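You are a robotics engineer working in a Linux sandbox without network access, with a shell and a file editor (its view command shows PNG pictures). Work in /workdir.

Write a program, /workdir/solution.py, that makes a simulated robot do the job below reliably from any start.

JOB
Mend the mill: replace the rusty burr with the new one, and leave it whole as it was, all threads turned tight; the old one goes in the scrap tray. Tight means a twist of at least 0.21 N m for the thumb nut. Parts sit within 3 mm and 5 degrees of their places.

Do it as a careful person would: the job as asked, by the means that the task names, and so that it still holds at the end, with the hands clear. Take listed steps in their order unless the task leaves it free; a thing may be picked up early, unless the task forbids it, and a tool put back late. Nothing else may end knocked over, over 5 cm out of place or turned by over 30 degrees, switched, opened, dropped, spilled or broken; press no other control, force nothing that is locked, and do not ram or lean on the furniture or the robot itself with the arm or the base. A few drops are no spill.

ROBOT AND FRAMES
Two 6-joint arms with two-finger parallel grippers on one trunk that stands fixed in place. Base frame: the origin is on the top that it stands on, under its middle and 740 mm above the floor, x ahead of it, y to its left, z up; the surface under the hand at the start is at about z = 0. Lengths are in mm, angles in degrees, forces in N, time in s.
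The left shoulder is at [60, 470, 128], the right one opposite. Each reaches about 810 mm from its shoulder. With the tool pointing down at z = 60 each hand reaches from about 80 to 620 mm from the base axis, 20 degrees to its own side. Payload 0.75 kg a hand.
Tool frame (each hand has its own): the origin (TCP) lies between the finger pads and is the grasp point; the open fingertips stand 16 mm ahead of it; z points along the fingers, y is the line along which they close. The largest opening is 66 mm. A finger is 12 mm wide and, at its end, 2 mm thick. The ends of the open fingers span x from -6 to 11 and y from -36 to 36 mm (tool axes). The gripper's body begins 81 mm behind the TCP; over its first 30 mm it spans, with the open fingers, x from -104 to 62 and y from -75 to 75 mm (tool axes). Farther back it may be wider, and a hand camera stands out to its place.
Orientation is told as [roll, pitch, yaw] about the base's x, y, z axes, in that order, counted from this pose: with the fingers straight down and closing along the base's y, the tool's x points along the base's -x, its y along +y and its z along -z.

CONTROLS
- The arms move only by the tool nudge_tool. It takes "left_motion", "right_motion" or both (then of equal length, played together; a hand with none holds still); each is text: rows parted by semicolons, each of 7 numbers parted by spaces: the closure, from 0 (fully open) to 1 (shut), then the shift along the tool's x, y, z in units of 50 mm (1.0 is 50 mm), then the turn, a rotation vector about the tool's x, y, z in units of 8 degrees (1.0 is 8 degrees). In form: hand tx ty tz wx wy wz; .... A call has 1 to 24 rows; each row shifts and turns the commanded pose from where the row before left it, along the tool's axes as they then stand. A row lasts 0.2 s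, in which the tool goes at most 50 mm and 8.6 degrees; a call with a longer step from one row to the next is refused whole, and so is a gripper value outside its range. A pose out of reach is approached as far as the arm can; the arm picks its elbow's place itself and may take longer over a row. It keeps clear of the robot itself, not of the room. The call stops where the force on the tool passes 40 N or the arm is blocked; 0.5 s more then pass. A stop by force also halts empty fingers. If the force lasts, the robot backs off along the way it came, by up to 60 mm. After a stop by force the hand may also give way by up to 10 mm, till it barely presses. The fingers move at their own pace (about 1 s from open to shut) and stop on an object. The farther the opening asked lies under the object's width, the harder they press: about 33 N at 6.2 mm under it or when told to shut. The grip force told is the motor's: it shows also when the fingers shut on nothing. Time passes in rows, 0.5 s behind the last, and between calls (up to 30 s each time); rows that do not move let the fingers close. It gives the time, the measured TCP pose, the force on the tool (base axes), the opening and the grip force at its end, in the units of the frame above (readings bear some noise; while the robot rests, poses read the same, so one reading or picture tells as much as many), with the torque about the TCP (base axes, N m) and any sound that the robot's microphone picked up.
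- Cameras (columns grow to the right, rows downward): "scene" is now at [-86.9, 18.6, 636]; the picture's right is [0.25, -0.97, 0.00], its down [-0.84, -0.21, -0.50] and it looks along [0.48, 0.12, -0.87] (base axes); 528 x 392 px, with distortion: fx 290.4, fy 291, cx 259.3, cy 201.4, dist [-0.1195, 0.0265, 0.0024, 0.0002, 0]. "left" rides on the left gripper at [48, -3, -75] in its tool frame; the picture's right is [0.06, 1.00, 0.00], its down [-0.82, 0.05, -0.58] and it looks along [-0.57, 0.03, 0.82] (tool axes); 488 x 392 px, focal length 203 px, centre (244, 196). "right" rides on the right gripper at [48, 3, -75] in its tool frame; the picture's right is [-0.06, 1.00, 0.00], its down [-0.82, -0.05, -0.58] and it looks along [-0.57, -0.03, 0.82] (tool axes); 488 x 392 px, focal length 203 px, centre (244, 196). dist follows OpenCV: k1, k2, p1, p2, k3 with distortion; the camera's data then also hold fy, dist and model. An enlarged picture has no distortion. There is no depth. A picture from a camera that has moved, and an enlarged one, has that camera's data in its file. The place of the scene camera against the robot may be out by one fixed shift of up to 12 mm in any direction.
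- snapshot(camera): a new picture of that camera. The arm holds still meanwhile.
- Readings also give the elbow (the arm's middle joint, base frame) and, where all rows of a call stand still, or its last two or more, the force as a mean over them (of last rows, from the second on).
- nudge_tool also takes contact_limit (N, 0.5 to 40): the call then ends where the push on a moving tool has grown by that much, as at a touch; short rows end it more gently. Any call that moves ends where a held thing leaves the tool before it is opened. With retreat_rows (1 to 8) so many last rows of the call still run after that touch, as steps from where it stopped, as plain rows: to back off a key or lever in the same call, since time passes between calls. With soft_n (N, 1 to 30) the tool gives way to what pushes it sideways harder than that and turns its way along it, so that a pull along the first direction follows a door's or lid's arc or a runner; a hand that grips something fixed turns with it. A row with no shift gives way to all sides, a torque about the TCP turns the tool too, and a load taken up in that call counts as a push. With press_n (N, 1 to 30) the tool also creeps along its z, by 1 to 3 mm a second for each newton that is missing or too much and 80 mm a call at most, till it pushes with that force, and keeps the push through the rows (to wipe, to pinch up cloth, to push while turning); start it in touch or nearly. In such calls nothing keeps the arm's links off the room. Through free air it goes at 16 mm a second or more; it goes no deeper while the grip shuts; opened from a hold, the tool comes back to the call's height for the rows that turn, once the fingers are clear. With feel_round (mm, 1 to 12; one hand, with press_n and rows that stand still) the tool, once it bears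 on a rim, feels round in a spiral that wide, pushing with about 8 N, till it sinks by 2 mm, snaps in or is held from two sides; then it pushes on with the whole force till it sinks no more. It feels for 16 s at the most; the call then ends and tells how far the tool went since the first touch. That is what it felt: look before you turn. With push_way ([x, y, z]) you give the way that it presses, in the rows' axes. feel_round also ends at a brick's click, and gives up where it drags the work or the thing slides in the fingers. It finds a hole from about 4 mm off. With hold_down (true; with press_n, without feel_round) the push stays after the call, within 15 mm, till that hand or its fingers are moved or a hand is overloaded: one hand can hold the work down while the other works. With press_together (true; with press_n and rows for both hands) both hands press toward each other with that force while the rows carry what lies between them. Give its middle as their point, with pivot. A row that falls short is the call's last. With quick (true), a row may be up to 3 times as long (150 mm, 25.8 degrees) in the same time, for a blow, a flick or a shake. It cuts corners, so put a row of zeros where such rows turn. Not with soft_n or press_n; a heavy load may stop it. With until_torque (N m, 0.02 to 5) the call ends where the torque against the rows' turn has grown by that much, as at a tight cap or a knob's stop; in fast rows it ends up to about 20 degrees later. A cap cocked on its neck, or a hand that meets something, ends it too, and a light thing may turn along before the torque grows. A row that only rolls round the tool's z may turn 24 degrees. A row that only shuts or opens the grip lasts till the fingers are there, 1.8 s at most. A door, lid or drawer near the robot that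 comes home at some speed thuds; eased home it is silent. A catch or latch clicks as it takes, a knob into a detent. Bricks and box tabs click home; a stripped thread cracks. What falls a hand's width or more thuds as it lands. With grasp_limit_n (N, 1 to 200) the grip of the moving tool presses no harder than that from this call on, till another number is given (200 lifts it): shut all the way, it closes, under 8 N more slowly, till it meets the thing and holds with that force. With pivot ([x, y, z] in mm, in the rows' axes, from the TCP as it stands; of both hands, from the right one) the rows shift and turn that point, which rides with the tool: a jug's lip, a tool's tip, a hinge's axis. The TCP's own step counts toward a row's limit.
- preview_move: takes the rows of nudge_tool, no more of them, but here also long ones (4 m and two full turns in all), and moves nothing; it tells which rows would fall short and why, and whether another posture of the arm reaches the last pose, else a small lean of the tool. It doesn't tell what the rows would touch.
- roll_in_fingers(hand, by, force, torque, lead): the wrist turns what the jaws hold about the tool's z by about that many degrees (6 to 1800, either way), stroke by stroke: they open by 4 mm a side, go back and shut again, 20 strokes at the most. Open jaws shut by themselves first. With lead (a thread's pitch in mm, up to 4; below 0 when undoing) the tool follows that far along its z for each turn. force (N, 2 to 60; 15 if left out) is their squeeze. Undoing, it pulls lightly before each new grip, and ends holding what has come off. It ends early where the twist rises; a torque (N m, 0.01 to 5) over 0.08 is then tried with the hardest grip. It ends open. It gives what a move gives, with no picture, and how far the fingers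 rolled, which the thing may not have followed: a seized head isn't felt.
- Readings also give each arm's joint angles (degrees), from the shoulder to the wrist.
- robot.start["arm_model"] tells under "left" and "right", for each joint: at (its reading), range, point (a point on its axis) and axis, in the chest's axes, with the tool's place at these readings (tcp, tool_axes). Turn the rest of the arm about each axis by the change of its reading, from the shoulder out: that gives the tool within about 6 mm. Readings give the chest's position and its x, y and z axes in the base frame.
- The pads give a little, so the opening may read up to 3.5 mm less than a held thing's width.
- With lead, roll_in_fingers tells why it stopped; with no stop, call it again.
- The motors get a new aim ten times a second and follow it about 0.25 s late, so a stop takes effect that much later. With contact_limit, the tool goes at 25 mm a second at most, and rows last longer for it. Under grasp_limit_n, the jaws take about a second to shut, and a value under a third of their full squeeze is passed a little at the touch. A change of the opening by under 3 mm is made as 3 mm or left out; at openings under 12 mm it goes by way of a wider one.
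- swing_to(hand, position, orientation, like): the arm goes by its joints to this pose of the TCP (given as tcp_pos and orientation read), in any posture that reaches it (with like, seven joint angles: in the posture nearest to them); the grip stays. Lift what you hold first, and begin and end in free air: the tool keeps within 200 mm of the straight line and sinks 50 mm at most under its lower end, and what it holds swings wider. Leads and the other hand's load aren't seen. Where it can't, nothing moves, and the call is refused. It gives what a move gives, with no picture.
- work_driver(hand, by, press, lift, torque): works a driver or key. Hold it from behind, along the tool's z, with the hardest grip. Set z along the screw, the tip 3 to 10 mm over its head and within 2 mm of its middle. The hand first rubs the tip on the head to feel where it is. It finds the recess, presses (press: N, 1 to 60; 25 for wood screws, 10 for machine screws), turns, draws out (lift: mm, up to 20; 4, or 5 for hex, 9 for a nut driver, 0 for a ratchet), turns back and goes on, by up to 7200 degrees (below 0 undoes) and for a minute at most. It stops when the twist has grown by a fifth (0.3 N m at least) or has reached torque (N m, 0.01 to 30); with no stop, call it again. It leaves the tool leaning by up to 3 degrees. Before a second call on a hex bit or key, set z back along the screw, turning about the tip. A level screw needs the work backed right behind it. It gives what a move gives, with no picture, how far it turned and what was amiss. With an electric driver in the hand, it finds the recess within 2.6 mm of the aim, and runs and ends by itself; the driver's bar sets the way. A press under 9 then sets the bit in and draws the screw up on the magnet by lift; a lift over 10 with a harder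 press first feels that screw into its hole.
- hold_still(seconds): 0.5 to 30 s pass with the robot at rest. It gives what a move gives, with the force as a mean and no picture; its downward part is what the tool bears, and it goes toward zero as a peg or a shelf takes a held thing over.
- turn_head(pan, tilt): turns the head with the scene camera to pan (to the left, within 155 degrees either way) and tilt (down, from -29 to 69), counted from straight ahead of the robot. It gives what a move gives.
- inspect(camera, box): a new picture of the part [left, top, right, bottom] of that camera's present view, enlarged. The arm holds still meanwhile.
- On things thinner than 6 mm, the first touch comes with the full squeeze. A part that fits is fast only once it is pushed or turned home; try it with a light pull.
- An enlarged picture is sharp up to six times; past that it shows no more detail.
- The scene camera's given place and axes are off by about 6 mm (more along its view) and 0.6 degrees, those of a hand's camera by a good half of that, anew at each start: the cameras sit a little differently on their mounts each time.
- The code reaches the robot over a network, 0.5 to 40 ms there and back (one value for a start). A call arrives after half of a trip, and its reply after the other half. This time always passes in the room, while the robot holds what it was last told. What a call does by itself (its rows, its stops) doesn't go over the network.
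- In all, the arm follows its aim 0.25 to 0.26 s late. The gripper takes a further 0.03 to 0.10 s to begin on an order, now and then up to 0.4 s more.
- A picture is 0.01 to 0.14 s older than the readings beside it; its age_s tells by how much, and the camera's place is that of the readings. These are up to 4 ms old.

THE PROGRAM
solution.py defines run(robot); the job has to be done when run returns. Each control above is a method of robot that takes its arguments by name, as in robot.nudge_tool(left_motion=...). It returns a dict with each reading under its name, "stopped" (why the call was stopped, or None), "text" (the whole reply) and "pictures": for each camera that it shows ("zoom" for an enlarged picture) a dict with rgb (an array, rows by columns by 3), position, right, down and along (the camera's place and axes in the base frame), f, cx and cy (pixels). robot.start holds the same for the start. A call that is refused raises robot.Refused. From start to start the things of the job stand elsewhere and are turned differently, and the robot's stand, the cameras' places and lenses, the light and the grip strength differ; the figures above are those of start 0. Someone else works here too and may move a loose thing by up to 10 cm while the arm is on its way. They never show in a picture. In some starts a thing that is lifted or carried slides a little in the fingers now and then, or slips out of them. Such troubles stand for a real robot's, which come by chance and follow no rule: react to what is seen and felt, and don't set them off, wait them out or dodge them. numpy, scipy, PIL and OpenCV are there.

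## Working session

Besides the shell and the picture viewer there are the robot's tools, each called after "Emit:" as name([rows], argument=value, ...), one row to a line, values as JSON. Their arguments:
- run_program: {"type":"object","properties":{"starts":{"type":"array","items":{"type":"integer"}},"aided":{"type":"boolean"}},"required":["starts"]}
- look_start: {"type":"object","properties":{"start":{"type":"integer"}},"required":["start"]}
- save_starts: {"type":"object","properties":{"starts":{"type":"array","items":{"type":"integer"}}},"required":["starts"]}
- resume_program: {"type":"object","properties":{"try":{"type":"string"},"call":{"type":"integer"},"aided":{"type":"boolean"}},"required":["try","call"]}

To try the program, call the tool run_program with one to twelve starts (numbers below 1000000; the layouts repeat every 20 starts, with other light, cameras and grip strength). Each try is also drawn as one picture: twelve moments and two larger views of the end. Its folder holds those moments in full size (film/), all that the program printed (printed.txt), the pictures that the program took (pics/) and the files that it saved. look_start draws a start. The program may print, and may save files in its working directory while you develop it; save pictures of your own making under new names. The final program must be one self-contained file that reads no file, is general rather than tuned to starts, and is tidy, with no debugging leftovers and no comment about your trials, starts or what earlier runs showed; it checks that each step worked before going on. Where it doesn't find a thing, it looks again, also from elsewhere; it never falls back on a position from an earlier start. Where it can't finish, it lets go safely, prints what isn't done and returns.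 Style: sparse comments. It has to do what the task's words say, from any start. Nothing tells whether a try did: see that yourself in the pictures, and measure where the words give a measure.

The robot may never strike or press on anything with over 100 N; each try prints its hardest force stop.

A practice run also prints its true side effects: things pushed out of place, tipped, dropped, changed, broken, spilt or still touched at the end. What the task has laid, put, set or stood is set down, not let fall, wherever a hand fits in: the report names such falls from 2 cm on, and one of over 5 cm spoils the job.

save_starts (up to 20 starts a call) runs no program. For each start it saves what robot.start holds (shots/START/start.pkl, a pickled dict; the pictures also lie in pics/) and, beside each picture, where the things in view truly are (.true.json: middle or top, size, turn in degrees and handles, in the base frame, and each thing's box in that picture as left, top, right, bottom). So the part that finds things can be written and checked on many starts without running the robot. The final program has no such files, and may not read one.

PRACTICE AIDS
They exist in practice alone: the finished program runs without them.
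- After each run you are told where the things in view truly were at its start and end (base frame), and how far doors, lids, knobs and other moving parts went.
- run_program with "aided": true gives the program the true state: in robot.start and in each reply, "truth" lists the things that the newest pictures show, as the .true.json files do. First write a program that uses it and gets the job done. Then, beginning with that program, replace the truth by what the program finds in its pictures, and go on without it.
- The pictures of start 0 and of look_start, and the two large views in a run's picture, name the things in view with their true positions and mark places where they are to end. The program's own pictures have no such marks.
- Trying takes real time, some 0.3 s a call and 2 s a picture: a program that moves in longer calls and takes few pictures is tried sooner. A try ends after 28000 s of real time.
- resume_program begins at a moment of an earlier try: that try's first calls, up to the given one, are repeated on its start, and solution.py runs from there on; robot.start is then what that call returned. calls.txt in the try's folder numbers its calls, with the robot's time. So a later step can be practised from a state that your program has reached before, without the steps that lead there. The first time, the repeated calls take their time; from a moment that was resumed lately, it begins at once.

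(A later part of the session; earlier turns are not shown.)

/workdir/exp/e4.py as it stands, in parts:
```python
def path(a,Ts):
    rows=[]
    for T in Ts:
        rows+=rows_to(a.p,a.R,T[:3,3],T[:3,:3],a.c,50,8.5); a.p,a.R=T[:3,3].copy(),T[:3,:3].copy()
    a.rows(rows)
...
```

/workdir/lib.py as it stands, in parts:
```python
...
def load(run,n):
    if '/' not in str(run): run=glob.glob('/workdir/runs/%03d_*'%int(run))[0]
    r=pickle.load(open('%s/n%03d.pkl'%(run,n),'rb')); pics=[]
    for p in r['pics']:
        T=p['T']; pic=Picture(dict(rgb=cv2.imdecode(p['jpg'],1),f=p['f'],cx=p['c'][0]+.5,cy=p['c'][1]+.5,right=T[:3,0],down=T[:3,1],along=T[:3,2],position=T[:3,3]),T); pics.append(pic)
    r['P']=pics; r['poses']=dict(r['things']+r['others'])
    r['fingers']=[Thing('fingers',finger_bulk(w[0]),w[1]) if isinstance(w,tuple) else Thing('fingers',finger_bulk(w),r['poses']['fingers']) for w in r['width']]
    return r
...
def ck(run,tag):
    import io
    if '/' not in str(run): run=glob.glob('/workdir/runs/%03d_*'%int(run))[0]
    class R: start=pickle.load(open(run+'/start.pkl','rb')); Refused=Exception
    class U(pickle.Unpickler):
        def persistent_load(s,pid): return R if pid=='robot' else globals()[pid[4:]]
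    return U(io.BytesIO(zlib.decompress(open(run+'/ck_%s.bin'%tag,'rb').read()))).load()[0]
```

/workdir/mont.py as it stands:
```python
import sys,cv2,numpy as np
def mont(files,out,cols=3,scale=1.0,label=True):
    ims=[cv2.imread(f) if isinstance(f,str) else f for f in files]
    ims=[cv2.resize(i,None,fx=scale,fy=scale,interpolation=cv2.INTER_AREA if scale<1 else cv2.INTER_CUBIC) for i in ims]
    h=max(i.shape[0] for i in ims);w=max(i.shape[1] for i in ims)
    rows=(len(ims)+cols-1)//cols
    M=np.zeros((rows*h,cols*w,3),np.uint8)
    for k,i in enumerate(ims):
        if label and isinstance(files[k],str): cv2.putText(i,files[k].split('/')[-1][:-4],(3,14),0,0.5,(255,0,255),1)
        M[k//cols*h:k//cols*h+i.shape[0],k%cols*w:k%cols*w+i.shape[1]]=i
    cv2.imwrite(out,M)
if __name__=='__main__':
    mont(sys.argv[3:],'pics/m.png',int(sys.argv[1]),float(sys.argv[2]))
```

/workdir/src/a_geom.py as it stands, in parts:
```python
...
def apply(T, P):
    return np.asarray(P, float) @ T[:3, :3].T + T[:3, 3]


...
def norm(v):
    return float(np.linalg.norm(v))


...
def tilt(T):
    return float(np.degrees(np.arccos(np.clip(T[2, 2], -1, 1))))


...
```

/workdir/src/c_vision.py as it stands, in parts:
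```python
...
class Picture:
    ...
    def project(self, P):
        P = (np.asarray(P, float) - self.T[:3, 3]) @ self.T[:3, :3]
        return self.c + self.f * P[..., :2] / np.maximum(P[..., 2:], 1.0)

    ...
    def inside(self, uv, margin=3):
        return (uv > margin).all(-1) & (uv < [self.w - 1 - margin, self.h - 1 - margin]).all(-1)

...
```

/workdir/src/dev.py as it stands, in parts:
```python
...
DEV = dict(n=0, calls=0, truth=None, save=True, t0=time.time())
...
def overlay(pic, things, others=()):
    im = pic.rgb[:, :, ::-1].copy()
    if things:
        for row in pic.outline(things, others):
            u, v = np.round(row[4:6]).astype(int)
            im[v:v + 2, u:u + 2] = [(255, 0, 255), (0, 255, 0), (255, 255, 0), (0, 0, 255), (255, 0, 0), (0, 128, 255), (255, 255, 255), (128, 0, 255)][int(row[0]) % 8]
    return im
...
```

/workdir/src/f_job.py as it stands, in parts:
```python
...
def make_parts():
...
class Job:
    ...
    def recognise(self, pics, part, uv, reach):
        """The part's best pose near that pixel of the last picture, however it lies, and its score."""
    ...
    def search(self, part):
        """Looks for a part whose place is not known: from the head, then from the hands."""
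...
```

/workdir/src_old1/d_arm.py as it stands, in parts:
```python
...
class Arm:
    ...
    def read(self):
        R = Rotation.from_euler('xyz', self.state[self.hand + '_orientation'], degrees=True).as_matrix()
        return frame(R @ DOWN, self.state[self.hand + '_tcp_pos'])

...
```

```bash
cd /workdir && cat > b1.py <<'E'
# collect recognise/locate samples
from lib import *
import re
out=[]; seen=[]
TN={'hopper':'bean hopper','crank':'mill crank'}
for d in sorted(glob.glob('runs/0*')):
    if int(d[5:8])<29 or not os.path.exists(d+'/log.txt'): continue
    for l in open(d+'/log.txt'):
        m=re.search(r'NOTE (\d+) (recognise|locate)',l)
        if not m or not os.path.exists('%s/n%03d.pkl'%(d,int(m.group(1)))): continue
        r=pickle.load(open('%s/n%03d.pkl'%(d,int(m.group(1))),'rb'))
        name,T=r['things'][0]; p=r['pics'][-1]
        if m.group(2)=='recognise' and p['f']<210: continue
        key=np.r_[p['T'][:3,3]/15,p['T'][:3,2]*30,T[:3,3]/25,int(d.split('start')[1])*10,len(name)*10]
        if any(np.abs(key-k).max()<1 for k in seen): continue
        seen.append(key)
        t=next((t for t in r['truth'] or [] if t['name']==TN.get(name,name)),None)
        out.append(dict(run=d,n=int(m.group(1)),kind=m.group(2),name=name,truth=t))
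pickle.dump(out,open('bench.pkl','wb')); print(len(out))
from collections import Counter
print(Counter((o['kind'],o['name']) for o in out))
E
python3 b1.py
cat > b2.py <<'E'
from lib import *
import sys,time
def log(*a): pass
DEV['save']=False
B=pickle.load(open('bench.pkl','rb'))
if len(sys.argv)>1: exec(open(sys.argv[1]).read())
job=ck('runs/031_start4','step237')
rows=[]
def one(b):
    r=load(b['run'],b['n']); pic=r['P'][-1]
    parts={p.name:p for p in make_parts()}; job.parts=list(parts.values())
    job.mill.T=r['poses']['mill']
    for p in job.parts:
        p.on=None; p.lost=p.name not in dict(r['others']) or p.name==b['name']
        if not p.lost: p.T=r['poses'][p.name]
    for a,f in zip(job.arms,r['fingers']): a.fingers=f
    part=parts[b['name']]
    mid=apply(r['poses'][b['name']],part.centre)
    size=pic.f*part.radius/norm(mid-pic.T[:3,3])
    uv=np.clip(pic.project(mid),60,[pic.w-60,pic.h-60]) if b['kind']=='locate' else np.array([pic.w/2,pic.h/2])
    if b['kind']=='recognise' and norm(pic.project(mid)-uv)>2*size: uv=np.clip(pic.project(mid),60,[pic.w-60,pic.h-60])
    t=b['truth']; c=np.array(t['centre'])+(job.mill.T[:3,3]-np.array(next(x for x in r['truth'] if x['name']=='coffee mill')['centre'])+[0,0,99] if any(x['name']=='coffee mill' for x in r['truth']) else 0) if t else None
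    reach=int(min(2*size,130))
    there=t is not None and np.abs(pic.project(c)-uv).max()<reach+15 and bool(pic.inside(pic.project(c),15))
    t0=time.time()
    s=job.recognise([pic],part,uv,reach)
    ok=t is not None and norm(apply(part.T,part.centre)-c)<(22 if part.name!='crank' else 30) and abs(tilt(part.T)-t['tilt'])<15
    return dict(b,score=s,there=there,ok=ok,T=part.T,t=time.time()-t0,tilt=tilt(part.T))
from multiprocessing import Pool
with Pool(2) as P: rows=P.map(one,B,4)
pickle.dump(rows,open('bench_out.pkl','wb'))
for name in sorted({r['name'] for r in rows}):
    R=[r for r in rows if r['name']==name]
    print(name,'true:',' '.join('%d'%(100*r['score']) for r in sorted(R,key=lambda r:r['score']) if r['ok']))
    print('   false:',' '.join('%d(%s:%d)'%(100*r['score'],r['run'][5:8]+r['run'][14:],r['n']) for r in sorted(R,key=lambda r:-r['score'])[:] if not r['ok'] and not r['there'] and r['score']>0.45)[:400],sum(not r['there'] for r in R))
    print('   missed:',' '.join('%d(%s:%d t%d/%d)'%(100*r['score'],r['run'][5:8]+r['run'][14:],r['n'],r['tilt'],r['truth']['tilt']) for r in R if not r['ok'] and r['there'])[:500])
print(np.mean([r['t'] for r in rows]))
E
time OMP_NUM_THREADS=1 python3 b2.py
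```

```text
343
Counter({('recognise', 'new burr'): 161, ('locate', 'new burr'): 54, ('recognise', 'thumb nut'): 54, ('locate', 'thumb nut'): 22, ('locate', 'hopper'): 14, ('locate', 'ring burr'): 12, ('locate', 'crank'): 11, ('recognise', 'rusty burr'): 8, ('recognise', 'ring burr'): 5, ('locate', 'rusty burr'): 1, ('recognise', 'crank'): 1})
NOTE 1 recognise new burr 0.8215527065418289 [221.82 353.82   3.89] 0.1482853457146756 [(0.82, 0), (0.48, 22), (0.49, 22), (0.37, 90), (0.33, 88), (0.47, 74), (0.46, 18), (0.82, 0)]
NOTE 2 recognise new burr 0.7152789239036091 [217.78 350.25   8.75] 0.728524391434905 [(0.72, 1), (0.32, 117), (0.29, 23), (0.3, 119), (0.27, 127), (0.32, 15), (0.41, 8), (0.72, 1)]
NOTE 3 recognise new burr 0.7099648401590081 [218.2  347.52   9.56] 0.5156707762827892 [(0.71, 1), (0.26, 72), (0.36, 13), (0.37, 13), (0.28, 90), (0.29, 125), (0.26, 126), (0.71, 1)]
NOTE 4 recognise ring burr 0.8978469945855889 [370.61 309.11  -1.19] 0.262014337951694 [(0.9, 0), (0.34, 37), (0.24, 151), (0.18, 150), (0.27, 19), (0.35, 178), (0.28, 159), (0.9, 0)]
NOTE 5 recognise new burr 0.7843195972228877 [340.76 281.29   7.25] 23.596503102205354 [(0.78, 24), (0.78, 24), (0.53, 19), (0.42, 118), (0.43, 51), (0.41, 122), (0.4, 118), (0.53, 12)]
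NOTE 6 recognise new burr 0.7663256136166203 [357.27 187.99   6.75] 21.373722794992727 [(0.75, 21), (0.45, 116), (0.75, 21), (0.77, 21), (0.53, 19), (0.41, 96), (0.37, 123), (0.76, 21)]
NOTE 7 recognise new burr 0.8183998278750553 [227.52 224.28   4.78] 0.8067038172312886 [(0.82, 1), (0.53, 20), (0.54, 20), (0.48, 16), (0.54, 20), (0.54, 11), (0.44, 59), (0.82, 1)]
NOTE 8 recognise new burr 0.7090498184207402 [337.21 286.67   6.73] 23.862007972177658 [(0.71, 24), (0.39, 92), (0.7, 24), (0.29, 118), (0.34, 18), (0.37, 22), (0.29, 87), (0.34, 3)]
NOTE 9 recognise ring burr 0.5512793934947076 [216.62  21.9   27.27] 85.96468147236594 [(0.55, 86), (0.17, 91), (0.39, 92), (0.32, 64), (0.16, 115), (0.03, 46), (0.25, 117), (-0.03, 7)]
NOTE 10 recognise new burr 0.6769995778827436 [358.32 187.79   8.  ] 20.639384196198087 [(0.68, 21), (0.34, 21), (0.28, 152), (0.29, 147), (0.67, 21), (0.29, 90), (0.25, 122), (0.26, 3)]
NOTE 11 recognise new burr 0.4788408432025 [410.45 142.04  28.56] 140.55628991485264 [(0.48, 141), (0.32, 143), (0.33, 71), (0.29, 119), (0.41, 149), (0.3, 126), (0.26, 117), (0.21, 4)]
NOTE 12 recognise new burr 0.7061095828403119 [416.62 146.1    1.28] 0.8291373440230092 [(0.71, 1), (0.27, 125), (0.34, 24), (0.29, 116), (0.3, 19), (0.27, 31), (0.23, 66), (0.71, 1)]
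NOTE 13 recognise rusty burr 0.67211393619317 [ 325.97 -192.44    3.92] 0.6831118084895713 [(0.67, 1), (0.41, 23), (0.3, 51), (0.41, 67), (0.52, 8), (0.39, 28), (0.39, 124), (0.67, 1)]
NOTE 14 recognise new burr 0.8254862859419334 [257.31 283.48   4.29] 0.3337070996217 [(0.83, 0), (0.48, 23), (0.54, 21), (0.4, 91), (0.53, 25), (0.82, 1), (0.57, 10), (0.83, 0)]
NOTE 15 recognise new burr 0.6920948063704258 [254.74 280.76   8.32] 0.5759811398107696 [(0.69, 1), (0.38, 13), (0.29, 23), (0.36, 14), (0.3, 127), (0.34, 14), (0.27, 90), (0.69, 1)]
NOTE 16 recognise new burr 0.3365153545644522 [410.17 336.38  17.62] 58.33141590671931 [(0.34, 58), (0.31, 120), (0.33, 119), (0.3, 38), (0.29, 123), (0.24, 45), (0.32, 64), (0.27, 7)]
NOTE 17 recognise new burr 0.3550988671401919 [109.1  198.49  23.75] 113.44015228129454 [(0.06, 88), (0.09, 83), (0.08, 85), (-0.06, 88), (0.1, 66), (0.07, 89), (0.36, 113), (-0.02, 7)]
NOTE 18 recognise new burr 0.11401230676879581 [141.48 200.31  19.04] 84.4436480586378 [(0.1, 83), (0.11, 84), (0.03, 78), (0.08, 85), (0.11, 89), (0.07, 87), (0.11, 118), (-0.02, 6)]
NOTE 19 recognise new burr 0.8494873870353016 [263.58 288.05   4.47] 0.7916441092067205 [(0.85, 1), (0.51, 26), (0.45, 17), (0.5, 13), (0.44, 17), (0.85, 1), (0.51, 26), (0.85, 1)]
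NOTE 20 recognise ring burr 0.8365729076911348 [131.58 204.1   -0.34] 0.6968528963912691 [(0.84, 1), (0.22, 90), (0.23, 117), (0.19, 120), (0.21, 93), (0.2, 148), (0.25, 22), (0.84, 1)]
NOTE 21 recognise new burr 0.6622786182582692 [224.46 222.22   8.55] 0.273844601693124 [(0.41, 145), (0.39, 148), (0.66, 0), (0.27, 93), (0.39, 12), (0.38, 12), (0.33, 12), (0.66, 0)]
NOTE 22 recognise ring burr 0.8288138293957931 [ 70.78 233.4   -0.23] 0.43227700556315685 [(0.83, 0), (0.63, 179), (0.19, 119), (0.23, 23), (0.2, 119), (0.15, 145), (0.22, 93), (0.83, 0)]
NOTE 23 recognise hopper 0.8428123552046184 [359.97 391.12  -0.54] 1.218351765397442 [(0.84, 1), (0.33, 148), (0.34, 153), (0.34, 149), (0.31, 151), (0.29, 153), (0.32, 20), (0.84, 1)]
NOTE 24 recognise hopper 0.8574463560093487 [359.56 391.49  -0.59] 1.281266750470729 [(0.86, 1), (0.39, 150), (0.36, 146), (0.36, 155), (0.33, 146), (0.32, 150), (0.33, 151), (0.86, 1)]
NOTE 25 recognise new burr 0.7595282702302107 [213.53 241.28   2.04] 1.1809554106816453 [(0.76, 1), (0.47, 11), (0.37, 92), (0.49, 16), (0.5, 15), (0.42, 15), (0.45, 16), (0.76, 1)]
NOTE 26 recognise new burr 0.6932079785287769 [210.81 249.3   -1.52] 0.8635811172268952 [(0.69, 1), (0.26, 66), (0.23, 44), (0.25, 24), (0.23, 44), (0.24, 90), (0.23, 68), (0.69, 1)]
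NOTE 27 recognise new burr 0.6915239275556312 [207.03 247.54  -1.05] 0.5138428606000995 [(0.69, 1), (0.31, 127), (0.39, 16), (0.25, 66), (0.21, 151), (0.24, 66), (0.21, 30), (0.69, 1)]
NOTE 28 recognise new burr 0.10179176527683398 [ 426.55 -353.84    3.  ] 1.664672820820204 [(0.1, 2), (-0.03, 119), (0.02, 116), (-0.03, 113), (-0.04, 119), (-0.02, 152), (-0.08, 124), (0.1, 2)]
NOTE 29 recognise new burr 0.08301005709594433 [123.09  95.6   19.75] 82.7003951257915 [(0.03, 99), (0.04, 85), (0.06, 84), (-0.0, 102), (-0.05, 84), (0.07, 89), (0.08, 83), (-0.02, 12)]
NOTE 30 recognise new burr 0.29564618807786475 [ 332.32 -373.9    13.54] 36.47068840677924 [(0.29, 126), (0.26, 66), (0.24, 91), (0.23, 55), (0.28, 67), (0.3, 36), (0.26, 123), (0.23, 3)]
NOTE 31 recognise new burr 0.3058050178677709 [ 398.4  -338.5    19.24] 62.37413973619394 [(-0.03, 121), (0.09, 4), (-0.11, 122), (-0.03, 67), (0.31, 62), (-0.01, 124), (-0.07, 120), (0.09, 4)]
NOTE 32 recognise new burr 0.760727733279845 [213.36 241.23   2.64] 1.2557523476898558 [(0.76, 1), (0.46, 11), (0.42, 17), (0.5, 15), (0.36, 92), (0.5, 15), (0.32, 120), (0.76, 1)]
NOTE 33 recognise new burr 0.8151729481370411 [245.99 222.42   2.14] 1.6240263905639203 [(0.82, 2), (0.61, 20), (0.59, 10), (0.57, 18), (0.55, 16), (0.37, 89), (0.57, 9), (0.82, 2)]
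NOTE 34 recognise rusty burr 0.6770932926286202 [473.51 264.13   0.8 ] 0.9664972578543718 [(0.68, 1), (0.29, 94), (0.29, 22), (0.26, 65), (0.24, 90), (0.2, 42), (0.21, 66), (0.68, 1)]
NOTE 35 recognise new burr 0.7200843455217282 [248.36 223.61  -0.23] 0.6709596649569407 [(0.72, 1), (0.38, 17), (0.24, 68), (0.28, 129), (0.24, 121), (0.28, 29), (0.24, 121), (0.72, 1)]
NOTE 36 recognise ring burr 0.7995946518847278 [129.92 -80.94  -0.82] 0.0894424213380128 [(0.8, 0), (0.21, 147), (0.22, 146), (0.25, 21), (0.23, 145), (0.17, 123), (0.28, 10), (0.8, 0)]
NOTE 37 recognise new burr 0.773453755427138 [228.59 359.35   7.35] 23.739421817318327 [(0.77, 24), (0.77, 24), (0.49, 89), (0.55, 142), (0.47, 123), (0.53, 18), (0.51, 152), (0.49, 6)]
NOTE 38 recognise new burr 0.6828720085636872 [230.03 358.93   7.85] 24.075251872882205 [(0.68, 24), (0.22, 120), (0.29, 124), (0.31, 151), (0.36, 25), (0.31, 153), (0.3, 45), (0.31, 2)]
NOTE 39 recognise new burr 0.7402016688034189 [203.82 413.37  26.43] 117.95063416392004 [(0.74, 118), (0.55, 141), (0.73, 118), (0.55, 141), (0.36, 146), (0.73, 118), (0.37, 154), (0.4, 6)]
NOTE 40 recognise new burr 0.34799818097453106 [329.69 502.44  26.41] 121.80038325903146 [(0.3, 64), (0.31, 122), (0.35, 122), (0.33, 117), (0.27, 150), (0.33, 120), (0.29, 125), (0.27, 4)]
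NOTE 41 recognise new burr 0.522715153581161 [215.72 211.76  20.22] 72.60272443717645 [(0.47, 114), (0.52, 73), (0.3, 88), (0.35, 116), (0.42, 85), (0.4, 71), (0.32, 64), (0.03, 2)]
NOTE 42 recognise new burr 0.6408783205915722 [207.29 415.81  24.32] 116.60604334083406 [(0.64, 117), (0.24, 87), (0.36, 65), (0.29, 4), (0.23, 147), (0.23, 146), (0.22, 145), (0.29, 4)]
NOTE 43 recognise new burr 0.36117280153666764 [397.16 507.27  29.15] 128.49417978374964 [(0.36, 128), (0.08, 19), (0.36, 60), (0.33, 115), (0.06, 17), (0.05, 19), (0.25, 63), (0.12, 8)]
NOTE 44 recognise new burr 0.7718062212174174 [200.24 412.81  26.96] 117.69793739667641 [(0.76, 118), (0.56, 143), (0.57, 143), (0.77, 117), (0.56, 143), (0.77, 118), (0.4, 138), (0.38, 7)]
NOTE 45 recognise new burr 0.774876599474488NOTE 1 recognise new burr 0.7959026229038205 [221.6  353.14   3.97] 0.36970476280022274 [(0.8, 0), (0.48, 21), (0.39, 61), (0.35, 91), (0.41, 157), (0.37, 157), (0.42, 157), (0.8, 0)]
NOTE 2 recognise new burr 0.5721729076859878 [687.48 728.72  15.81] 39.77323972566336 [(0.57, 40), (0.39, 148), (0.28, 146), (0.32, 151), (0.39, 39), (0.35, 27), (0.38, 43), (0.33, 4)]
NOTE 3 recognise new burr 0.360771649546926 [-40.42 -32.98  21.97] 87.99040903322333 [(0.3, 90), (0.36, 88), (0.24, 88), (0.21, 70), (0.17, 148), (0.25, 73), (0.26, 88), (0.19, 5)]
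NOTE 4 recognise new burr 0.5494768395803342 [402.92 782.8   14.92] 39.12256084468476 [(0.55, 39), (0.43, 53), (0.39, 138), (0.28, 132), (0.42, 138), (0.42, 90), (0.34, 126), (0.33, 13)]
NOTE 5 recognise hopper 0.8628058410275068 [385.2  474.57  -1.7 ] 0.8095151747461459 [(0.86, 1), (0.35, 146), (0.31, 140), (0.31, 148), (0.43, 150), (0.35, 152), (0.66, 4), (0.86, 1)]
NOTE 6 recognise crank 0.7939880144427555 [ 33.64 275.97   3.56] 2.2938573952652233 [(0.79, 2), (0.48, 178), (0.53, 94), (0.47, 173), (0.3, 90), (0.37, 84), (0.55, 2), (0.79, 2)]
NOTE 7 recognise thumb nut 0.8139764095048606 [ 11.71 145.2    0.62] 0.2753829210837388 [(0.81, 0), (0.54, 25), (0.55, 25), (0.49, 21), (0.5, 19), (0.61, 26), (0.51, 180), (0.81, 0)]
NOTE 8 recognise rusty burr 0.6560405461314204 [297.9  -43.25   3.84] 0.5283785061587787 [(0.66, 1), (0.4, 14), (0.35, 23), (0.29, 64), (0.34, 27), (0.41, 20), (0.4, 66), (0.66, 1)]
NOTE 9 recognise ring burr 0.8077561919776421 [170.64 176.96  -2.11] 0.515207888773256 [(0.25, 154), (0.24, 149), (0.31, 90), (0.24, 145), (0.29, 148), (0.58, 177), (0.27, 88), (0.81, 1)]
NOTE 10 recognise ring burr 0.861805994850902 [167.67 180.61  -1.81] 0.515330725686538 [(0.86, 1), (0.52, 23), (0.56, 146), (0.35, 21), (0.35, 152), (0.54, 23), (0.55, 7), (0.86, 1)]
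NOTE 11 recognise ring burr 0.3778453673375988 [ 2.76 -0.54 31.85] 91.65557908376182 [(0.37, 89), (0.32, 88), (0.38, 92), (0.37, 119), (0.31, 97), (0.3, 117), (0.33, 94), (0.29, 4)]
NOTE 12 recognise ring burr 0.24213088980334002 [251.59 -16.73 132.55] 148.09207418369203 [(0.24, 148), (0.21, 149), (0.23, 149), (0.19, 19), (0.18, 30), (0.14, 41), (0.23, 148), (0.19, 1)]
NOTE 13 recognise ring burr 0.8680891797445485 [ 282.56 -378.3    -0.47] 0.345135071410876 [(0.87, 0), (0.25, 147), (0.25, 147), (0.25, 149), (0.64, 180), (0.23, 122), (0.3, 17), (0.87, 0)]
NOTE 14 recognise hopper 0.8906656970759708 [ 414.72 -380.67   -0.63] 1.046730363094778 [(0.89, 1), (0.42, 150), (0.48, 144), (0.35, 147), (0.34, 150), (0.37, 155), (0.38, 150), (0.89, 1)]
NOTE 15 recognise crank 0.7771607583478659 [ 138.44 -255.4     2.13] 0.7698701362511506 [(0.78, 1), (0.37, 87), (0.51, 92), (0.4, 85), (0.32, 95), (0.41, 175), (0.44, 176), (0.78, 1)]
NOTE 16 recognise thumb nut 0.7762675991543965 [  55.43 -183.23    0.38] 0.4630021019406034 [(0.78, 0), (0.51, 21), (0.5, 22), (0.46, 19), (0.49, 20), (0.48, 180), (0.46, 19), (0.78, 0)]
NOTE 17 recognise hopper 0.841447498832674 [369.95 473.88  -0.86] 0.5313186827383345 [(0.84, 1), (0.31, 149), (0.36, 143), (0.36, 153), (0.33, 148), (0.29, 154), (0.31, 153), (0.84, 1)]
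NOTE 18 recognise crank 0.8591540752818786 [420.43 354.32   1.81] 0.9337513765827772 [(0.86, 1), (0.4, 179), (0.44, 174), (0.49, 4), (0.31, 93), (0.37, 83), (0.31, 89), (0.86, 1)]
NOTE 19 recognise thumb nut 0.7297360818665362 [100.42 115.27  -0.53] 0.32043214479368676 [(0.73, 0), (0.48, 180), (0.49, 21), (0.45, 20), (0.44, 15), (0.49, 21), (0.47, 17), (0.73, 0)]
NOTE 20 recognise rusty burr 0.6512831698941627 [324.15 -92.67   3.84] 1.8101405550888066 [(0.65, 2), (0.39, 17), (0.6, 5), (0.34, 118), (0.38, 25), (0.46, 72), (0.28, 92), (0.65, 2)]
NOTE 21 recognise crank 0.8603206987052266 [381.9  262.27   0.81] 0.5357562962422168 [(0.86, 1), (0.49, 174), (0.46, 4), (0.14, 88), (0.47, 4), (0.31, 89), (0.46, 173), (0.86, 1)]
NOTE 22 recognise thumb nut 0.8047620440830773 [ -4.9  174.83   0.31] 0.07513450105049188 [(0.8, 0), (0.43, 24), (0.49, 24), (0.5, 180), (0.48, 24), (0.47, 20), (0.44, 23), (0.8, 0)]
NOTE 23 recognise rusty burr 0.7146680242096252 [ 247.99 -126.6     2.74] 1.1461837253445748 [(0.71, 1), (0.38, 62), (0.52, 12), (0.51, 12), (0.49, 17), (0.5, 17), (0.37, 51), (0.71, 1)]
NOTE 24 recognise new burr 0.7929178135940474 [273.2  202.58   8.97] 20.039397031249994 [(0.79, 20), (0.78, 20), (0.59, 24), (0.32, 124), (0.31, 67), (0.43, 17), (0.79, 20), (0.56, 11)]
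NOTE 25 recognise new burr 0.7590336591350504 [208.75 246.08  -1.27] 0.8730947926584763 [(0.28, 119), (0.26, 86), (0.25, 73), (0.28, 156), (0.35, 96), (0.32, 16), (0.25, 65), (0.76, 1)]
NOTE 26 recognise new burr 0.745157590937648 [209.77 245.41  -0.97] 0.9294333781709944 [(0.75, 1), (0.27, 47), (0.27, 94), (0.23, 71), (0.3, 23), (0.3, 20), (0.31, 19), (0.75, 1)]
NOTE 27 recognise new burr 0.614478212859203 [204.51 248.45  -1.43] 1.8303932393862166 [(0.61, 2), (0.26, 150), (0.21, 148), (0.36, 18), (0.24, 121), (0.24, 150), (0.2, 116), (0.61, 2)]
NOTE 28 recognise new burr 0.33544146635111316 [ 321.03 -355.05   17.69] 49.319864144554614 [(0.29, 127), (0.31, 65), (0.24, 91), (0.3, 40), (0.34, 49), (0.27, 65), (0.26, 120), (0.24, 0)]
NOTE 29 recognise new burr 0.7669990739268616 [210.21 241.88   3.84] 1.2117577285030243 [(0.77, 1), (0.54, 15), (0.5, 10), (0.54, 15), (0.45, 18), (0.36, 92), (0.49, 13), (0.77, 1)]
NOTE 30 recognise new burr 0.1153843898791786 [127.97 117.22  24.43] 50.858383058459836 [(0.06, 88), (0.01, 89), (0.03, 85), (0.01, 83), (0.11, 93), (0.1, 66), (0.12, 51), (-0.11, 3)]
NOTE 31 recognise new burr 0.4370467171038971 [288.53 -27.63 105.67] 50.948398539159 [(0.43, 51), (0.41, 38), (0.39, 51), (0.44, 51), (0.36, 81), (0.37, 76), (0.37, 71), (0.4, 9)]
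NOTE 32 recognise new burr 0.7587729587208306 [214.7  240.93   0.83] 1.1488263709127065 [(0.76, 1), (0.55, 4), (0.49, 71), (0.32, 117), (0.33, 91), (0.33, 90), (0.33, 89), (0.76, 1)]
NOTE 33 recognise new burr 0.31064092911401214 [ 335.64 -374.52   15.68] 44.84803015207546 [(0.29, 63), (0.27, 118), (0.22, 42), (0.26, 117), (0.27, 65), (0.31, 45), (0.25, 117), (0.24, 5)]
NOTE 34 recognise new burr 0.3203461373502186 [ 396.8  -339.23   18.36] 62.23414321031949 [(-0.03, 125), (0.32, 62), (0.06, 2), (-0.01, 121), (-0.1, 97), (-0.08, 44), (-0.01, 116), (0.06, 2)]
NOTE 35 recognise new burr 0.6993333303421576 [210.74 248.18  -1.67] 1.1931395093356412 [(0.7, 1), (0.24, 43), (0.24, 124), (0.26, 87), (0.21, 69), (0.25, 22), (0.31, 21), (0.7, 1)]
< truncated lines 82-272 >
...  -0.04] 0.4585103468836776 [(0.81, 0), (0.22, 123), (0.23, 150), (0.26, 89), (0.27, 151), (0.3, 21), (0.23, 44), (0.81, 0)]
NOTE 139 recognise hopper 0.8448447552108721 [ 309.25 -386.45    0.43] 1.1023037863771599 [(0.84, 1), (0.3, 148), (0.3, 153), (0.38, 150), (0.41, 16), (0.33, 151), (0.31, 153), (0.84, 1)]
NOTE 140 recognise crank 0.7888850344796839 [ 138.54 -269.38    2.2 ] 0.5600258998485613 [(0.79, 1), (0.48, 172), (0.55, 89), (0.42, 172), (0.36, 90), (0.42, 98), (0.55, 86), (0.79, 1)]
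NOTE 141 recognise thumb nut 0.8206797604015399 [  40.95 -168.82   -0.  ] 0.31547214026020726 [(0.82, 0), (0.5, 25), (0.48, 18), (0.53, 38), (0.52, 180), (0.49, 20), (0.48, 23), (0.82, 0)]
NOTE 142 recognise rusty burr 0.6749703960110917 [ 353.41 -169.7    21.27] 70.09888941554347 [(0.57, 22), (0.59, 47), (0.53, 150), (0.67, 70), (0.5, 40), (0.52, 65), (0.55, 7), (0.55, 7)]
NOTE 143 recognise new burr 0.7267221032352238 [315.74 107.41   8.7 ] 21.35930524680446 [(0.73, 21), (0.72, 21), (0.47, 24), (0.73, 21), (0.46, 20), (0.36, 121), (0.4, 122), (0.39, 5)]
NOTE 144 recognise new burr 0.6969150474056575 [317.83 107.39   7.81] 21.47866042141179 [(0.7, 21), (0.38, 23), (0.54, 22), (0.33, 20), (0.3, 92), (0.31, 87), (0.28, 87), (0.34, 3)]
NOTE 145 recognise rusty burr 0.6544060018344138 [ 319.38 -251.57    4.  ] 2.1687946304559125 [(0.65, 2), (0.38, 24), (0.27, 70), (0.39, 66), (0.43, 21), (0.33, 49), (0.4, 15), (0.65, 2)]
NOTE 146 recognise ring burr 0.8286336985789194 [131.14 100.59  -0.43] 0.15132560503354706 [(0.83, 0), (0.37, 117), (0.61, 180), (0.32, 24), (0.25, 116), (0.28, 18), (0.26, 21), (0.83, 0)]
NOTE 147 recognise hopper 0.7236226515656792 [  16.59 -130.4    -0.59] 1.0355614646953404 [(0.72, 1), (0.29, 156), (0.29, 151), (0.33, 21), (0.33, 147), (0.27, 154), (0.27, 145), (0.72, 1)]
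NOTE 148 recognise hopper 0.7484058197453068 [  17.08 -130.72   -0.19] 0.714136933664891 [(0.75, 1), (0.29, 147), (0.32, 149), (0.41, 119), (0.27, 66), (0.26, 147), (0.3, 151), (0.75, 1)]
NOTE 149 recognise thumb nut 0.7141318422740819 [  85.04 -105.65   -0.08] 0.35795722898165677 [(0.71, 0), (0.48, 20), (0.49, 20), (0.46, 180), (0.46, 18), (0.47, 18), (0.71, 0), (0.71, 0)]
NOTE 150 recognise rusty burr 0.6588170641601759 [ 324.31 -187.22    4.  ] 0.1582213217429876 [(0.66, 0), (0.37, 18), (0.38, 26), (0.33, 64), (0.39, 25), (0.37, 67), (0.42, 20), (0.66, 0)]
NOTE 151 recognise new burr 0.7350692119486268 [247.98 223.65  -0.27] 0.5708882374118394 [(0.74, 1), (0.42, 16), (0.24, 65), (0.25, 116), (0.24, 69), (0.24, 73), (0.22, 124), (0.74, 1)]
NOTE 152 recognise ring burr 0.8097718886128183 [ 69.4  202.09  -0.68] 0.1186875637677076 [(0.81, 0), (0.58, 180), (0.19, 149), (0.2, 124), (0.25, 19), (0.2, 120), (0.22, 151), (0.81, 0)]
NOTE 153 recognise new burr 0.5179054245926462 [105.79 256.94  22.48] 116.94237431775332 [(0.52, 117), (0.28, 144), (0.29, 148), (0.27, 145), (0.28, 152), (0.25, 146), (0.26, 145), (0.35, 3)]
NOTE 154 recognise new burr 0.5108104447722122 [107.23 256.95  23.69] 116.45446296731043 [(0.51, 116), (0.29, 26), (0.21, 87), (0.28, 18), (0.25, 143), (0.25, 19), (0.21, 152), (0.25, 3)]
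NOTE 155 recognise new burr 0.6597753139767323 [ 37.49 135.85  19.07] 89.8735745536223 [(0.66, 90), (0.34, 65), (0.31, 65), (0.35, 95), (0.36, 85), (0.3, 121), (0.35, 120), (0.41, 1)]
NOTE 156 recognise new burr 0.5213283610423913 [431.03 158.03  20.69] 92.42939421831552 [(0.52, 92), (0.35, 71), (0.31, 69), (0.35, 89), (0.32, 86), (0.35, 2), (0.33, 93), (0.35, 2)]
NOTE 157 recognise new burr 0.4407106081921691 [ 299.85 -244.44   25.7 ] 114.68572295940828 [(0.44, 115), (0.44, 65), (0.32, 68), (0.33, 113), (0.3, 118), (0.38, 123), (0.3, 85), (0.31, 4)]
NOTE 158 recognise new burr 0.33140400175917645 [ 313.06 -205.86   20.29] 85.07333895814531 [(0.28, 122), (0.32, 64), (0.33, 85), (0.31, 91), (0.27, 147), (0.24, 119), (0.28, 70), (0.27, 3)]
NOTE 159 recognise new burr 0.6108660681577285 [ 289.77 -198.25   17.58] 58.47152771747755 [(0.46, 23), (0.41, 119), (0.42, 67), (0.45, 86), (0.4, 100), (0.44, 126), (0.61, 58), (0.42, 1)]
NOTE 160 recognise new burr 0.4462469154914078 [ 285.93 -263.07   15.52] 41.837344213499954 [(0.36, 153), (0.37, 118), (0.37, 94), (0.39, 93), (0.45, 42), (0.35, 151), (0.43, 117), (0.27, 5)]
NOTE 161 recognise new burr 0.29587851684794936 [ 303.2  -243.23   29.67] 123.19449193826739 [(0.3, 123), (0.26, 123), (0.18, 117), (0.29, 91), (-0.05, 121), (0.29, 17), (0.29, 69), (0.28, 2)]
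NOTE 162 recognise new burr 0.43560870136699437 [ 392.03 -211.55   30.44] 149.026965189174 [(0.32, 149), (0.44, 149), (0.33, 29), (0.31, 31), (0.24, 123), (0.22, 74), (0.41, 150), (0.26, 9)]
NOTE 163 recognise new burr 0.27391220242319564 [ 329.02 -244.4    23.8 ] 120.32345477570833 [(-0.05, 85), (-0.0, 119), (-0.03, 137), (0.27, 120), (-0.05, 124), (0.03, 126), (0.27, 146), (0.26, 2)]
NOTE 164 recognise new burr 0.4006040257893547 [ 394.92 -219.46   29.54] 148.62244229213726 [(0.39, 148), (0.31, 147), (0.05, 3), (0.4, 149), (0.32, 155), (-0.05, 87), (0.29, 22), (0.05, 3)]
NOTE 165 recognise new burr 0.45127913548132575 [ 342.29 -196.77    4.24] 0.24074623610152399 [(0.45, 0), (0.02, 119), (-0.01, 48), (0.01, 87), (0.07, 23), (0.14, 8), (-0.01, 87), (0.45, 0)]
NOTE 166 recognise new burr 0.46367178267856124 [ 482.8  -164.27   22.19] 70.53962515913517 [(0.46, 71), (0.38, 66), (0.44, 127), (0.38, 42), (0.46, 75), (0.45, 114), (0.31, 112), (0.35, 4)]
NOTE 167 recognise new burr 0.354616368034951 [ 380.57 -152.8    25.39] 118.73052418515005 [(0.35, 119), (0.33, 61), (0.28, 0), (0.23, 149), (-0.02, 116), (0.2, 120), (0.15, 119), (0.28, 0)]
NOTE 168 recognise new burr 0.3083821256997395 [ 314.25 -163.63   12.48] 27.083691903441856 [(0.3, 73), (0.2, 51), (0.28, 142), (0.24, 43), (0.26, 68), (0.31, 27), (0.24, 66), (0.24, 3)]
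NOTE 169 recognise new burr 0.42063825181506803 [ 123.77 -229.87   25.35] 117.12023407537635 [(0.28, 114), (0.31, 65), (0.42, 117), (0.25, 63), (0.22, 74), (0.28, 75), (0.34, 114), (0.28, 7)]
NOTE 170 recognise new burr 0.44827143333166886 [ 305.82 -228.29   20.82] 67.30161868943334 [(0.45, 67), (0.38, 119), (0.39, 120), (0.38, 66), (0.27, 90), (0.37, 119), (0.39, 84), (0.28, 9)]
NOTE 171 recognise new burr 0.45156300461238225 [ 289.08 -190.14   25.56] 115.65644559683928 [(0.4, 66), (0.45, 116), (0.36, 117), (0.34, 63), (0.36, 56), (0.35, 78), (0.29, 73), (0.28, 3)]

NOTE 134 recognise thumb nut 0.3256296291161391 [ -52.93 -190.54   18.4 ] 97.4011591355371 [(0.22, 77), (0.33, 97), (0.3, 74), (0.23, 113), (0.21, 90), (0.14, 85), (0.14, 83), (0.2, 13)]
NOTE 135 recognise thumb nut 0.3347358280499079 [-136.69 -177.69   15.55] 77.53433512259434 [(0.27, 77), (0.2, 88), (0.2, 85), (0.33, 78), (0.18, 88), (0.2, 81), (0.18, 114), (0.21, 5)]
NOTE 136 recognise thumb nut 0.4528743083737629 [ 262.57 -506.75   23.65] 127.28560564270484 [(0.3, 114), (0.36, 43), (0.39, 146), (0.34, 123), (0.31, 118), (0.45, 127), (0.33, 43), (0.29, 5)]
NOTE 137 recognise thumb nut 0.5066246622066659 [ 365.48 -488.      9.05] 44.960484285499376 [(0.44, 52), (0.46, 117), (0.37, 123), (0.5, 47), (0.51, 45), (0.39, 65), (0.35, 126), (0.42, 5)]
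NOTE 138 recognise thumb nut 0.22454772654400385 [ 398.34 -482.12    3.01] 20.773113683366347 [(0.17, 117), (0.18, 119), (0.22, 21), (0.16, 46), (0.2, 47), (0.15, 43), (0.15, 151), (0.2, 5)]
NOTE 139 recognise thumb nut 0.42237351559059216 [ 418.6  -522.55   19.18] 89.77828556470908 [(0.42, 90), (0.36, 91), (0.13, 69), (0.15, 67), (0.13, 69), (0.18, 22), (0.11, 68), (0.22, 4)]
NOTE 140 recognise new burr 0.8274913232125701 [291.73 163.93   4.67] 0.9386275577596808 [(0.83, 1), (0.57, 17), (0.4, 67), (0.53, 11), (0.57, 17), (0.56, 17), (0.48, 16), (0.83, 1)]
NOTE 141 recognise crank 0.22254265267304124 [ 517.91 -575.8     0.8 ] 4.5983835573832685 [(0.05, 91), (0.08, 179), (0.18, 105), (0.22, 5), (0.02, 90), (0.22, 5), (0.19, 91), (0.22, 5)]
NOTE 142 recognise crank 0.7921461095218634 [ 526.01 -590.29    3.13] 1.857961424455181 [(0.79, 2), (0.52, 172), (0.44, 1), (0.79, 2), (0.33, 176), (0.49, 177), (0.36, 71), (0.79, 2)]
NOTE 143 recognise crank 0.7993006571135743 [ 521.61 -584.89    1.7 ] 0.9805050309136625 [(0.8, 1), (0.43, 176), (0.43, 175), (0.22, 92), (0.44, 92), (0.48, 1), (0.57, 2), (0.8, 1)]
NOTE 144 recognise thumb nut 0.7389710510392687 [  40.8  -168.96    0.01] 0.43188967312565657 [(0.74, 0), (0.48, 180), (0.47, 17), (0.48, 19), (0.46, 19), (0.46, 18), (0.48, 18), (0.74, 0)]
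NOTE 145 recognise ring burr 0.8139960479932824 [115.94 100.68   0.17] 0.37976578484103785 [(0.81, 0), (0.28, 117), (0.59, 179), (0.2, 150), (0.28, 25), (0.2, 149), (0.29, 22), (0.81, 0)]
NOTE 146 recognise hopper 0.8579613995100971 [ 417.48 -417.21   -2.09] 1.1819610609517528 [(0.86, 1), (0.32, 146), (0.31, 149), (0.31, 153), (0.32, 147), (0.27, 154), (0.29, 21), (0.86, 1)]
NOTE 147 recognise crank 0.7991868953102607 [  78.42 -270.59    2.05] 0.3468858585518457 [(0.8, 0), (0.45, 173), (0.42, 175), (0.39, 87), (0.52, 4), (0.33, 92), (0.29, 94), (0.8, 0)]
NOTE 148 recognise thumb nut 0.676920555276084 [  40.7  -138.67    0.09] 0.6662042168966387 [(0.68, 1), (0.5, 38), (0.46, 179), (0.4, 22), (0.43, 21), (0.41, 24), (0.67, 1), (0.68, 1)]
NOTE 149 recognise hopper 0.8416576193495788 [ 581.2  -379.55   -0.28] 0.9813579354105505 [(0.84, 1), (0.34, 149), (0.41, 144), (0.32, 152), (0.34, 148), (0.31, 152), (0.33, 153), (0.84, 1)]
NOTE 150 recognise crank 0.8401365726858321 [ 347.1  -378.87    1.49] 0.24304019104002306 [(0.84, 0), (0.43, 174), (0.45, 175), (0.55, 7), (0.35, 91), (0.36, 93), (0.42, 96), (0.84, 0)]
NOTE 151 recognise thumb nut 0.08026994857435862 [ 154.57 -151.34    3.87] 1.6420883266232262 [(0.03, 71), (0.03, 90), (0.0, 150), (0.02, 151), (0.0, 44), (0.03, 150), (0.07, 22), (0.08, 2)]
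NOTE 152 recognise thumb nut 0.867204000388587 [  85.13 -105.91    0.76] 0.6782790252099647 [(0.87, 1), (0.45, 23), (0.6, 179), (0.46, 49), (0.37, 124), (0.47, 33), (0.46, 42), (0.87, 1)]
NOTE 153 recognise ring burr 0.8551113511874247 [104.22 183.76  -0.41] 0.4044065661558467 [(0.86, 0), (0.57, 151), (0.56, 47), (0.57, 15), (0.55, 47), (0.55, 15), (0.36, 153), (0.86, 0)]
NOTE 154 recognise ring burr 0.8005613474366184 [105.05 184.02  -0.5 ] 0.16642806238078442 [(0.8, 0), (0.58, 180), (0.22, 119), (0.22, 121), (0.21, 121), (0.23, 21), (0.28, 92), (0.8, 0)]
NOTE 155 recognise hopper 0.8196138901520144 [550.32 294.05   0.63] 1.1202532327058612 [(0.82, 1), (0.38, 144), (0.32, 141), (0.36, 155), (0.33, 152), (0.36, 150), (0.34, 154), (0.82, 1)]
NOTE 156 recognise new burr 0.799693407559794 [104.9  255.01  27.42] 116.90331568748766 [(0.8, 117), (0.41, 70), (0.38, 42), (0.53, 46), (0.8, 117), (0.45, 33), (0.35, 65), (0.41, 3)]
NOTE 157 recognise new burr 0.7262544718593079 [ 55.04 138.43  -0.02] 0.6621548076535716 [(0.73, 1), (0.27, 122), (0.25, 35), (0.25, 69), (0.29, 134), (0.28, 84), (0.38, 16), (0.73, 1)]
NOTE 158 recognise new burr 0.34173548009519356 [ 133.85 -270.29   24.21] 112.70482813325972 [(0.32, 63), (0.32, 117), (0.29, 62), (0.32, 111), (0.3, 67), (0.23, 75), (0.34, 113), (0.3, 12)]
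NOTE 159 recognise new burr 0.1191733320794855 [ 301.6  -376.68    1.92] 18.773626332139983 [(0.07, 65), (0.08, 49), (0.05, 47), (0.05, 125), (0.05, 36), (0.08, 121), (0.01, 125), (0.12, 19)]
NOTE 160 recognise new burr 0.12820390718783464 [ 282.16 -364.88   16.67] 48.738831519063304 [(0.09, 51), (0.1, 72), (0.08, 122), (0.13, 49), (0.03, 65), (0.04, 150), (0.03, 120), (0.04, 5)]
NOTE 161 recognise new burr 0.44386919108187023 [ 281.14 -197.76   28.58] 85.61858082757163 [(0.38, 74), (0.26, 71), (0.4, 86), (0.44, 86), (0.37, 115), (0.33, 90), (0.32, 94), (0.32, 3)]
NOTE 162 recognise new burr 0.4235656512322652 [ 280.43 -194.15   26.07] 86.4433632103702 [(0.29, 73), (0.42, 86), (0.35, 115), (0.37, 93), (0.25, 45), (0.24, 88), (0.31, 90), (0.26, 2)]
NOTE 163 recognise new burr 0.42617738635845026 [ 303.38 -243.23   17.65] 73.98377119298452 [(0.02, 117), (-0.03, 74), (0.43, 74), (0.02, 155), (-0.03, 93), (0.41, 115), (0.1, 97), (0.02, 7)]
NOTE 164 recognise new burr 0.482092316641853 [ 324.19 -245.71   23.92] 122.93701357015064 [(0.46, 68), (0.47, 118), (0.48, 123), (0.38, 119), (0.32, 65), (0.31, 86), (0.39, 78), (0.27, 7)]
NOTE 165 recognise new burr 0.29518523509051214 [ 274.31 -226.06    8.99] 21.74995369721993 [(0.3, 22), (0.27, 49), (0.04, 79), (0.27, 122), (0.27, 70), (0.26, 148), (0.24, 66), (0.29, 4)]
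NOTE 166 recognise new burr 0.39005861758867244 [ 389.43 -221.67   32.23] 150.0048034927984 [(0.39, 150), (0.35, 146), (0.03, 2), (0.23, 147), (0.36, 27), (-0.04, 86), (0.31, 28), (0.03, 2)]
NOTE 167 recognise new burr 0.3149377562739455 [ 370.13 -234.3    28.39] 114.78284055550229 [(0.22, 71), (0.22, 74), (-0.02, 154), (0.27, 113), (-0.06, 39), (0.31, 115), (-0.12, 41), (-0.04, 1)]
NOTE 168 recognise new burr 0.6126658168040227 [ 342.74 -196.79    4.37] 0.27758317146405925 [(0.61, 0), (0.29, 24), (0.26, 24), (0.18, 24), (0.22, 20), (0.11, 20), (0.18, 16), (0.61, 0)]
NOTE 169 recognise new burr 0.5168880752929395 [246.13   9.58 119.23] 120.13084670837604 [(0.42, 46), (0.52, 120), (0.37, 73), (0.36, 73), (0.06, 47), (0.38, 61), (0.36, 37), (0.38, 3)]
NOTE 170 recognise new burr 0.4186081895479697 [ 287.84 -195.67   28.29] 124.45693570686414 [(0.42, 124), (0.38, 62), (0.26, 152), (0.23, 47), (0.25, 150), (0.26, 153), (0.19, 66), (0.25, 5)]
NOTE 171 recognise new burr 0.3324317042502618 [ 393.12 -229.88   33.08] 145.71349043498407 [(0.33, 146), (0.06, 93), (0.08, 5), (0.06, 19), (0.03, 22), (0.23, 145), (0.05, 20), (0.08, 5)]
NOTE 172 recognise new burr 0.43893858093382593 [ 399.32 -266.74   32.44] 145.85771574072598 [(0.44, 146), (0.36, 41), (0.31, 22), (0.26, 152), (0.28, 70), (0.32, 117), (0.32, 87), (0.31, 8)]
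crank true: 77 78 79 79 79 79 79 84 85 85 86
   false:  1
   missed: 
hopper true: 72 74 81 82 84 84 84 84 84 85 85 86 89 90
   false:  0
   missed: 
new burr true: 51 51 52 61 64 65 65 65 66 67 68 68 69 69 69 69 69 69 70 70 70 70 71 72 72 72 72 72 73 73 74 74 75 75 75 76 76 76 77 77 77 78 79 79 79 81 81 82 82 82 84
   false: 71(0311:221) 71(0311:165) 65(0311:65) 63(0311:113) 61(0334:79) 61(0334:48) 60(0311:207) 58(0311:361) 57(0290:3) 56(0311:103) 56(0311:56) 56(0311:197) 55(0311:87) 54(0290:5) 54(0311:146) 54(0311:46) 53(0311:201) 53(0311:52) 52(0311:28) 51(0311:53) 51(0311:54) 51(0334:90) 51(0311:93) 50(0311:229) 50(0311:72) 50(0311:135) 50(0311:357) 49(0311:143) 49(0311:152) 49(0311:171) 49(0311:92) 49(0311:220) 49 163
   missed: 47(0302:36 t140/0)
ring burr true: 79 79 80 80 80 80 81 82 82 83 85 86 86 89
   false: 55(03012:41) 3
   missed: 
rusty burr true: 65 65 65 65 67 67 68 71
   false:  0
   missed: 67(0314:241 t70/0)
thumb nut true: 67 71 71 72 73 75 77 80 81 82 86
   false: 59(03112:284) 52(03112:210) 51(03112:218) 50(03112:358) 50(03112:313) 49(03112:214) 47(03112:262) 46(03112:219) 46(03112:258) 46(03112:246) 46(03112:205) 46(03112:212) 45(03112:330) 45(03112:221) 45(03112:256) 65
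   missed: 
1.248272548264039
real	3m37.061s
user	6m5.323s
sys	1m3.382s
```

```bash
cd /workdir && sed -i 's/^def log(\*a): pass/import lib; lib.log=lambda *a: None/' b2.py && cat > b3.py <<'E'
from lib import *
import sys
rows=pickle.load(open('bench_out.pkl','rb')); parts={p.name:p for p in make_parts()}
mode=sys.argv[1]
R=sorted([r for r in rows if not r['ok']],key=lambda r:-r['score']) if mode=='false' else sorted([r for r in rows if r['ok']],key=lambda r:r['score'])
fs=[]
for b in R[:int(sys.argv[2])]:
    r=load(b['run'],b['n']); p=r['P'][-1]; part=parts[b['name']]; part.T=b['T']
    im=overlay(p,[part],r['fingers']); uv=np.clip(p.project(apply(part.T,part.centre)).astype(int),130,[p.w-130,p.h-130]); im=im[uv[1]-130:uv[1]+130,uv[0]-130:uv[0]+130]
    f='pics/%d_%s_%d.png'%(100*b['score'],b['run'][5:8]+b['run'][14:],b['n']); cv2.imwrite(f,im); fs.append(f)
os.system('python3 mont.py 6 1 '+' '.join(fs)); [os.remove(f) for f in fs]
E
python3 b3.py false 18
```

```text
(no output)
```

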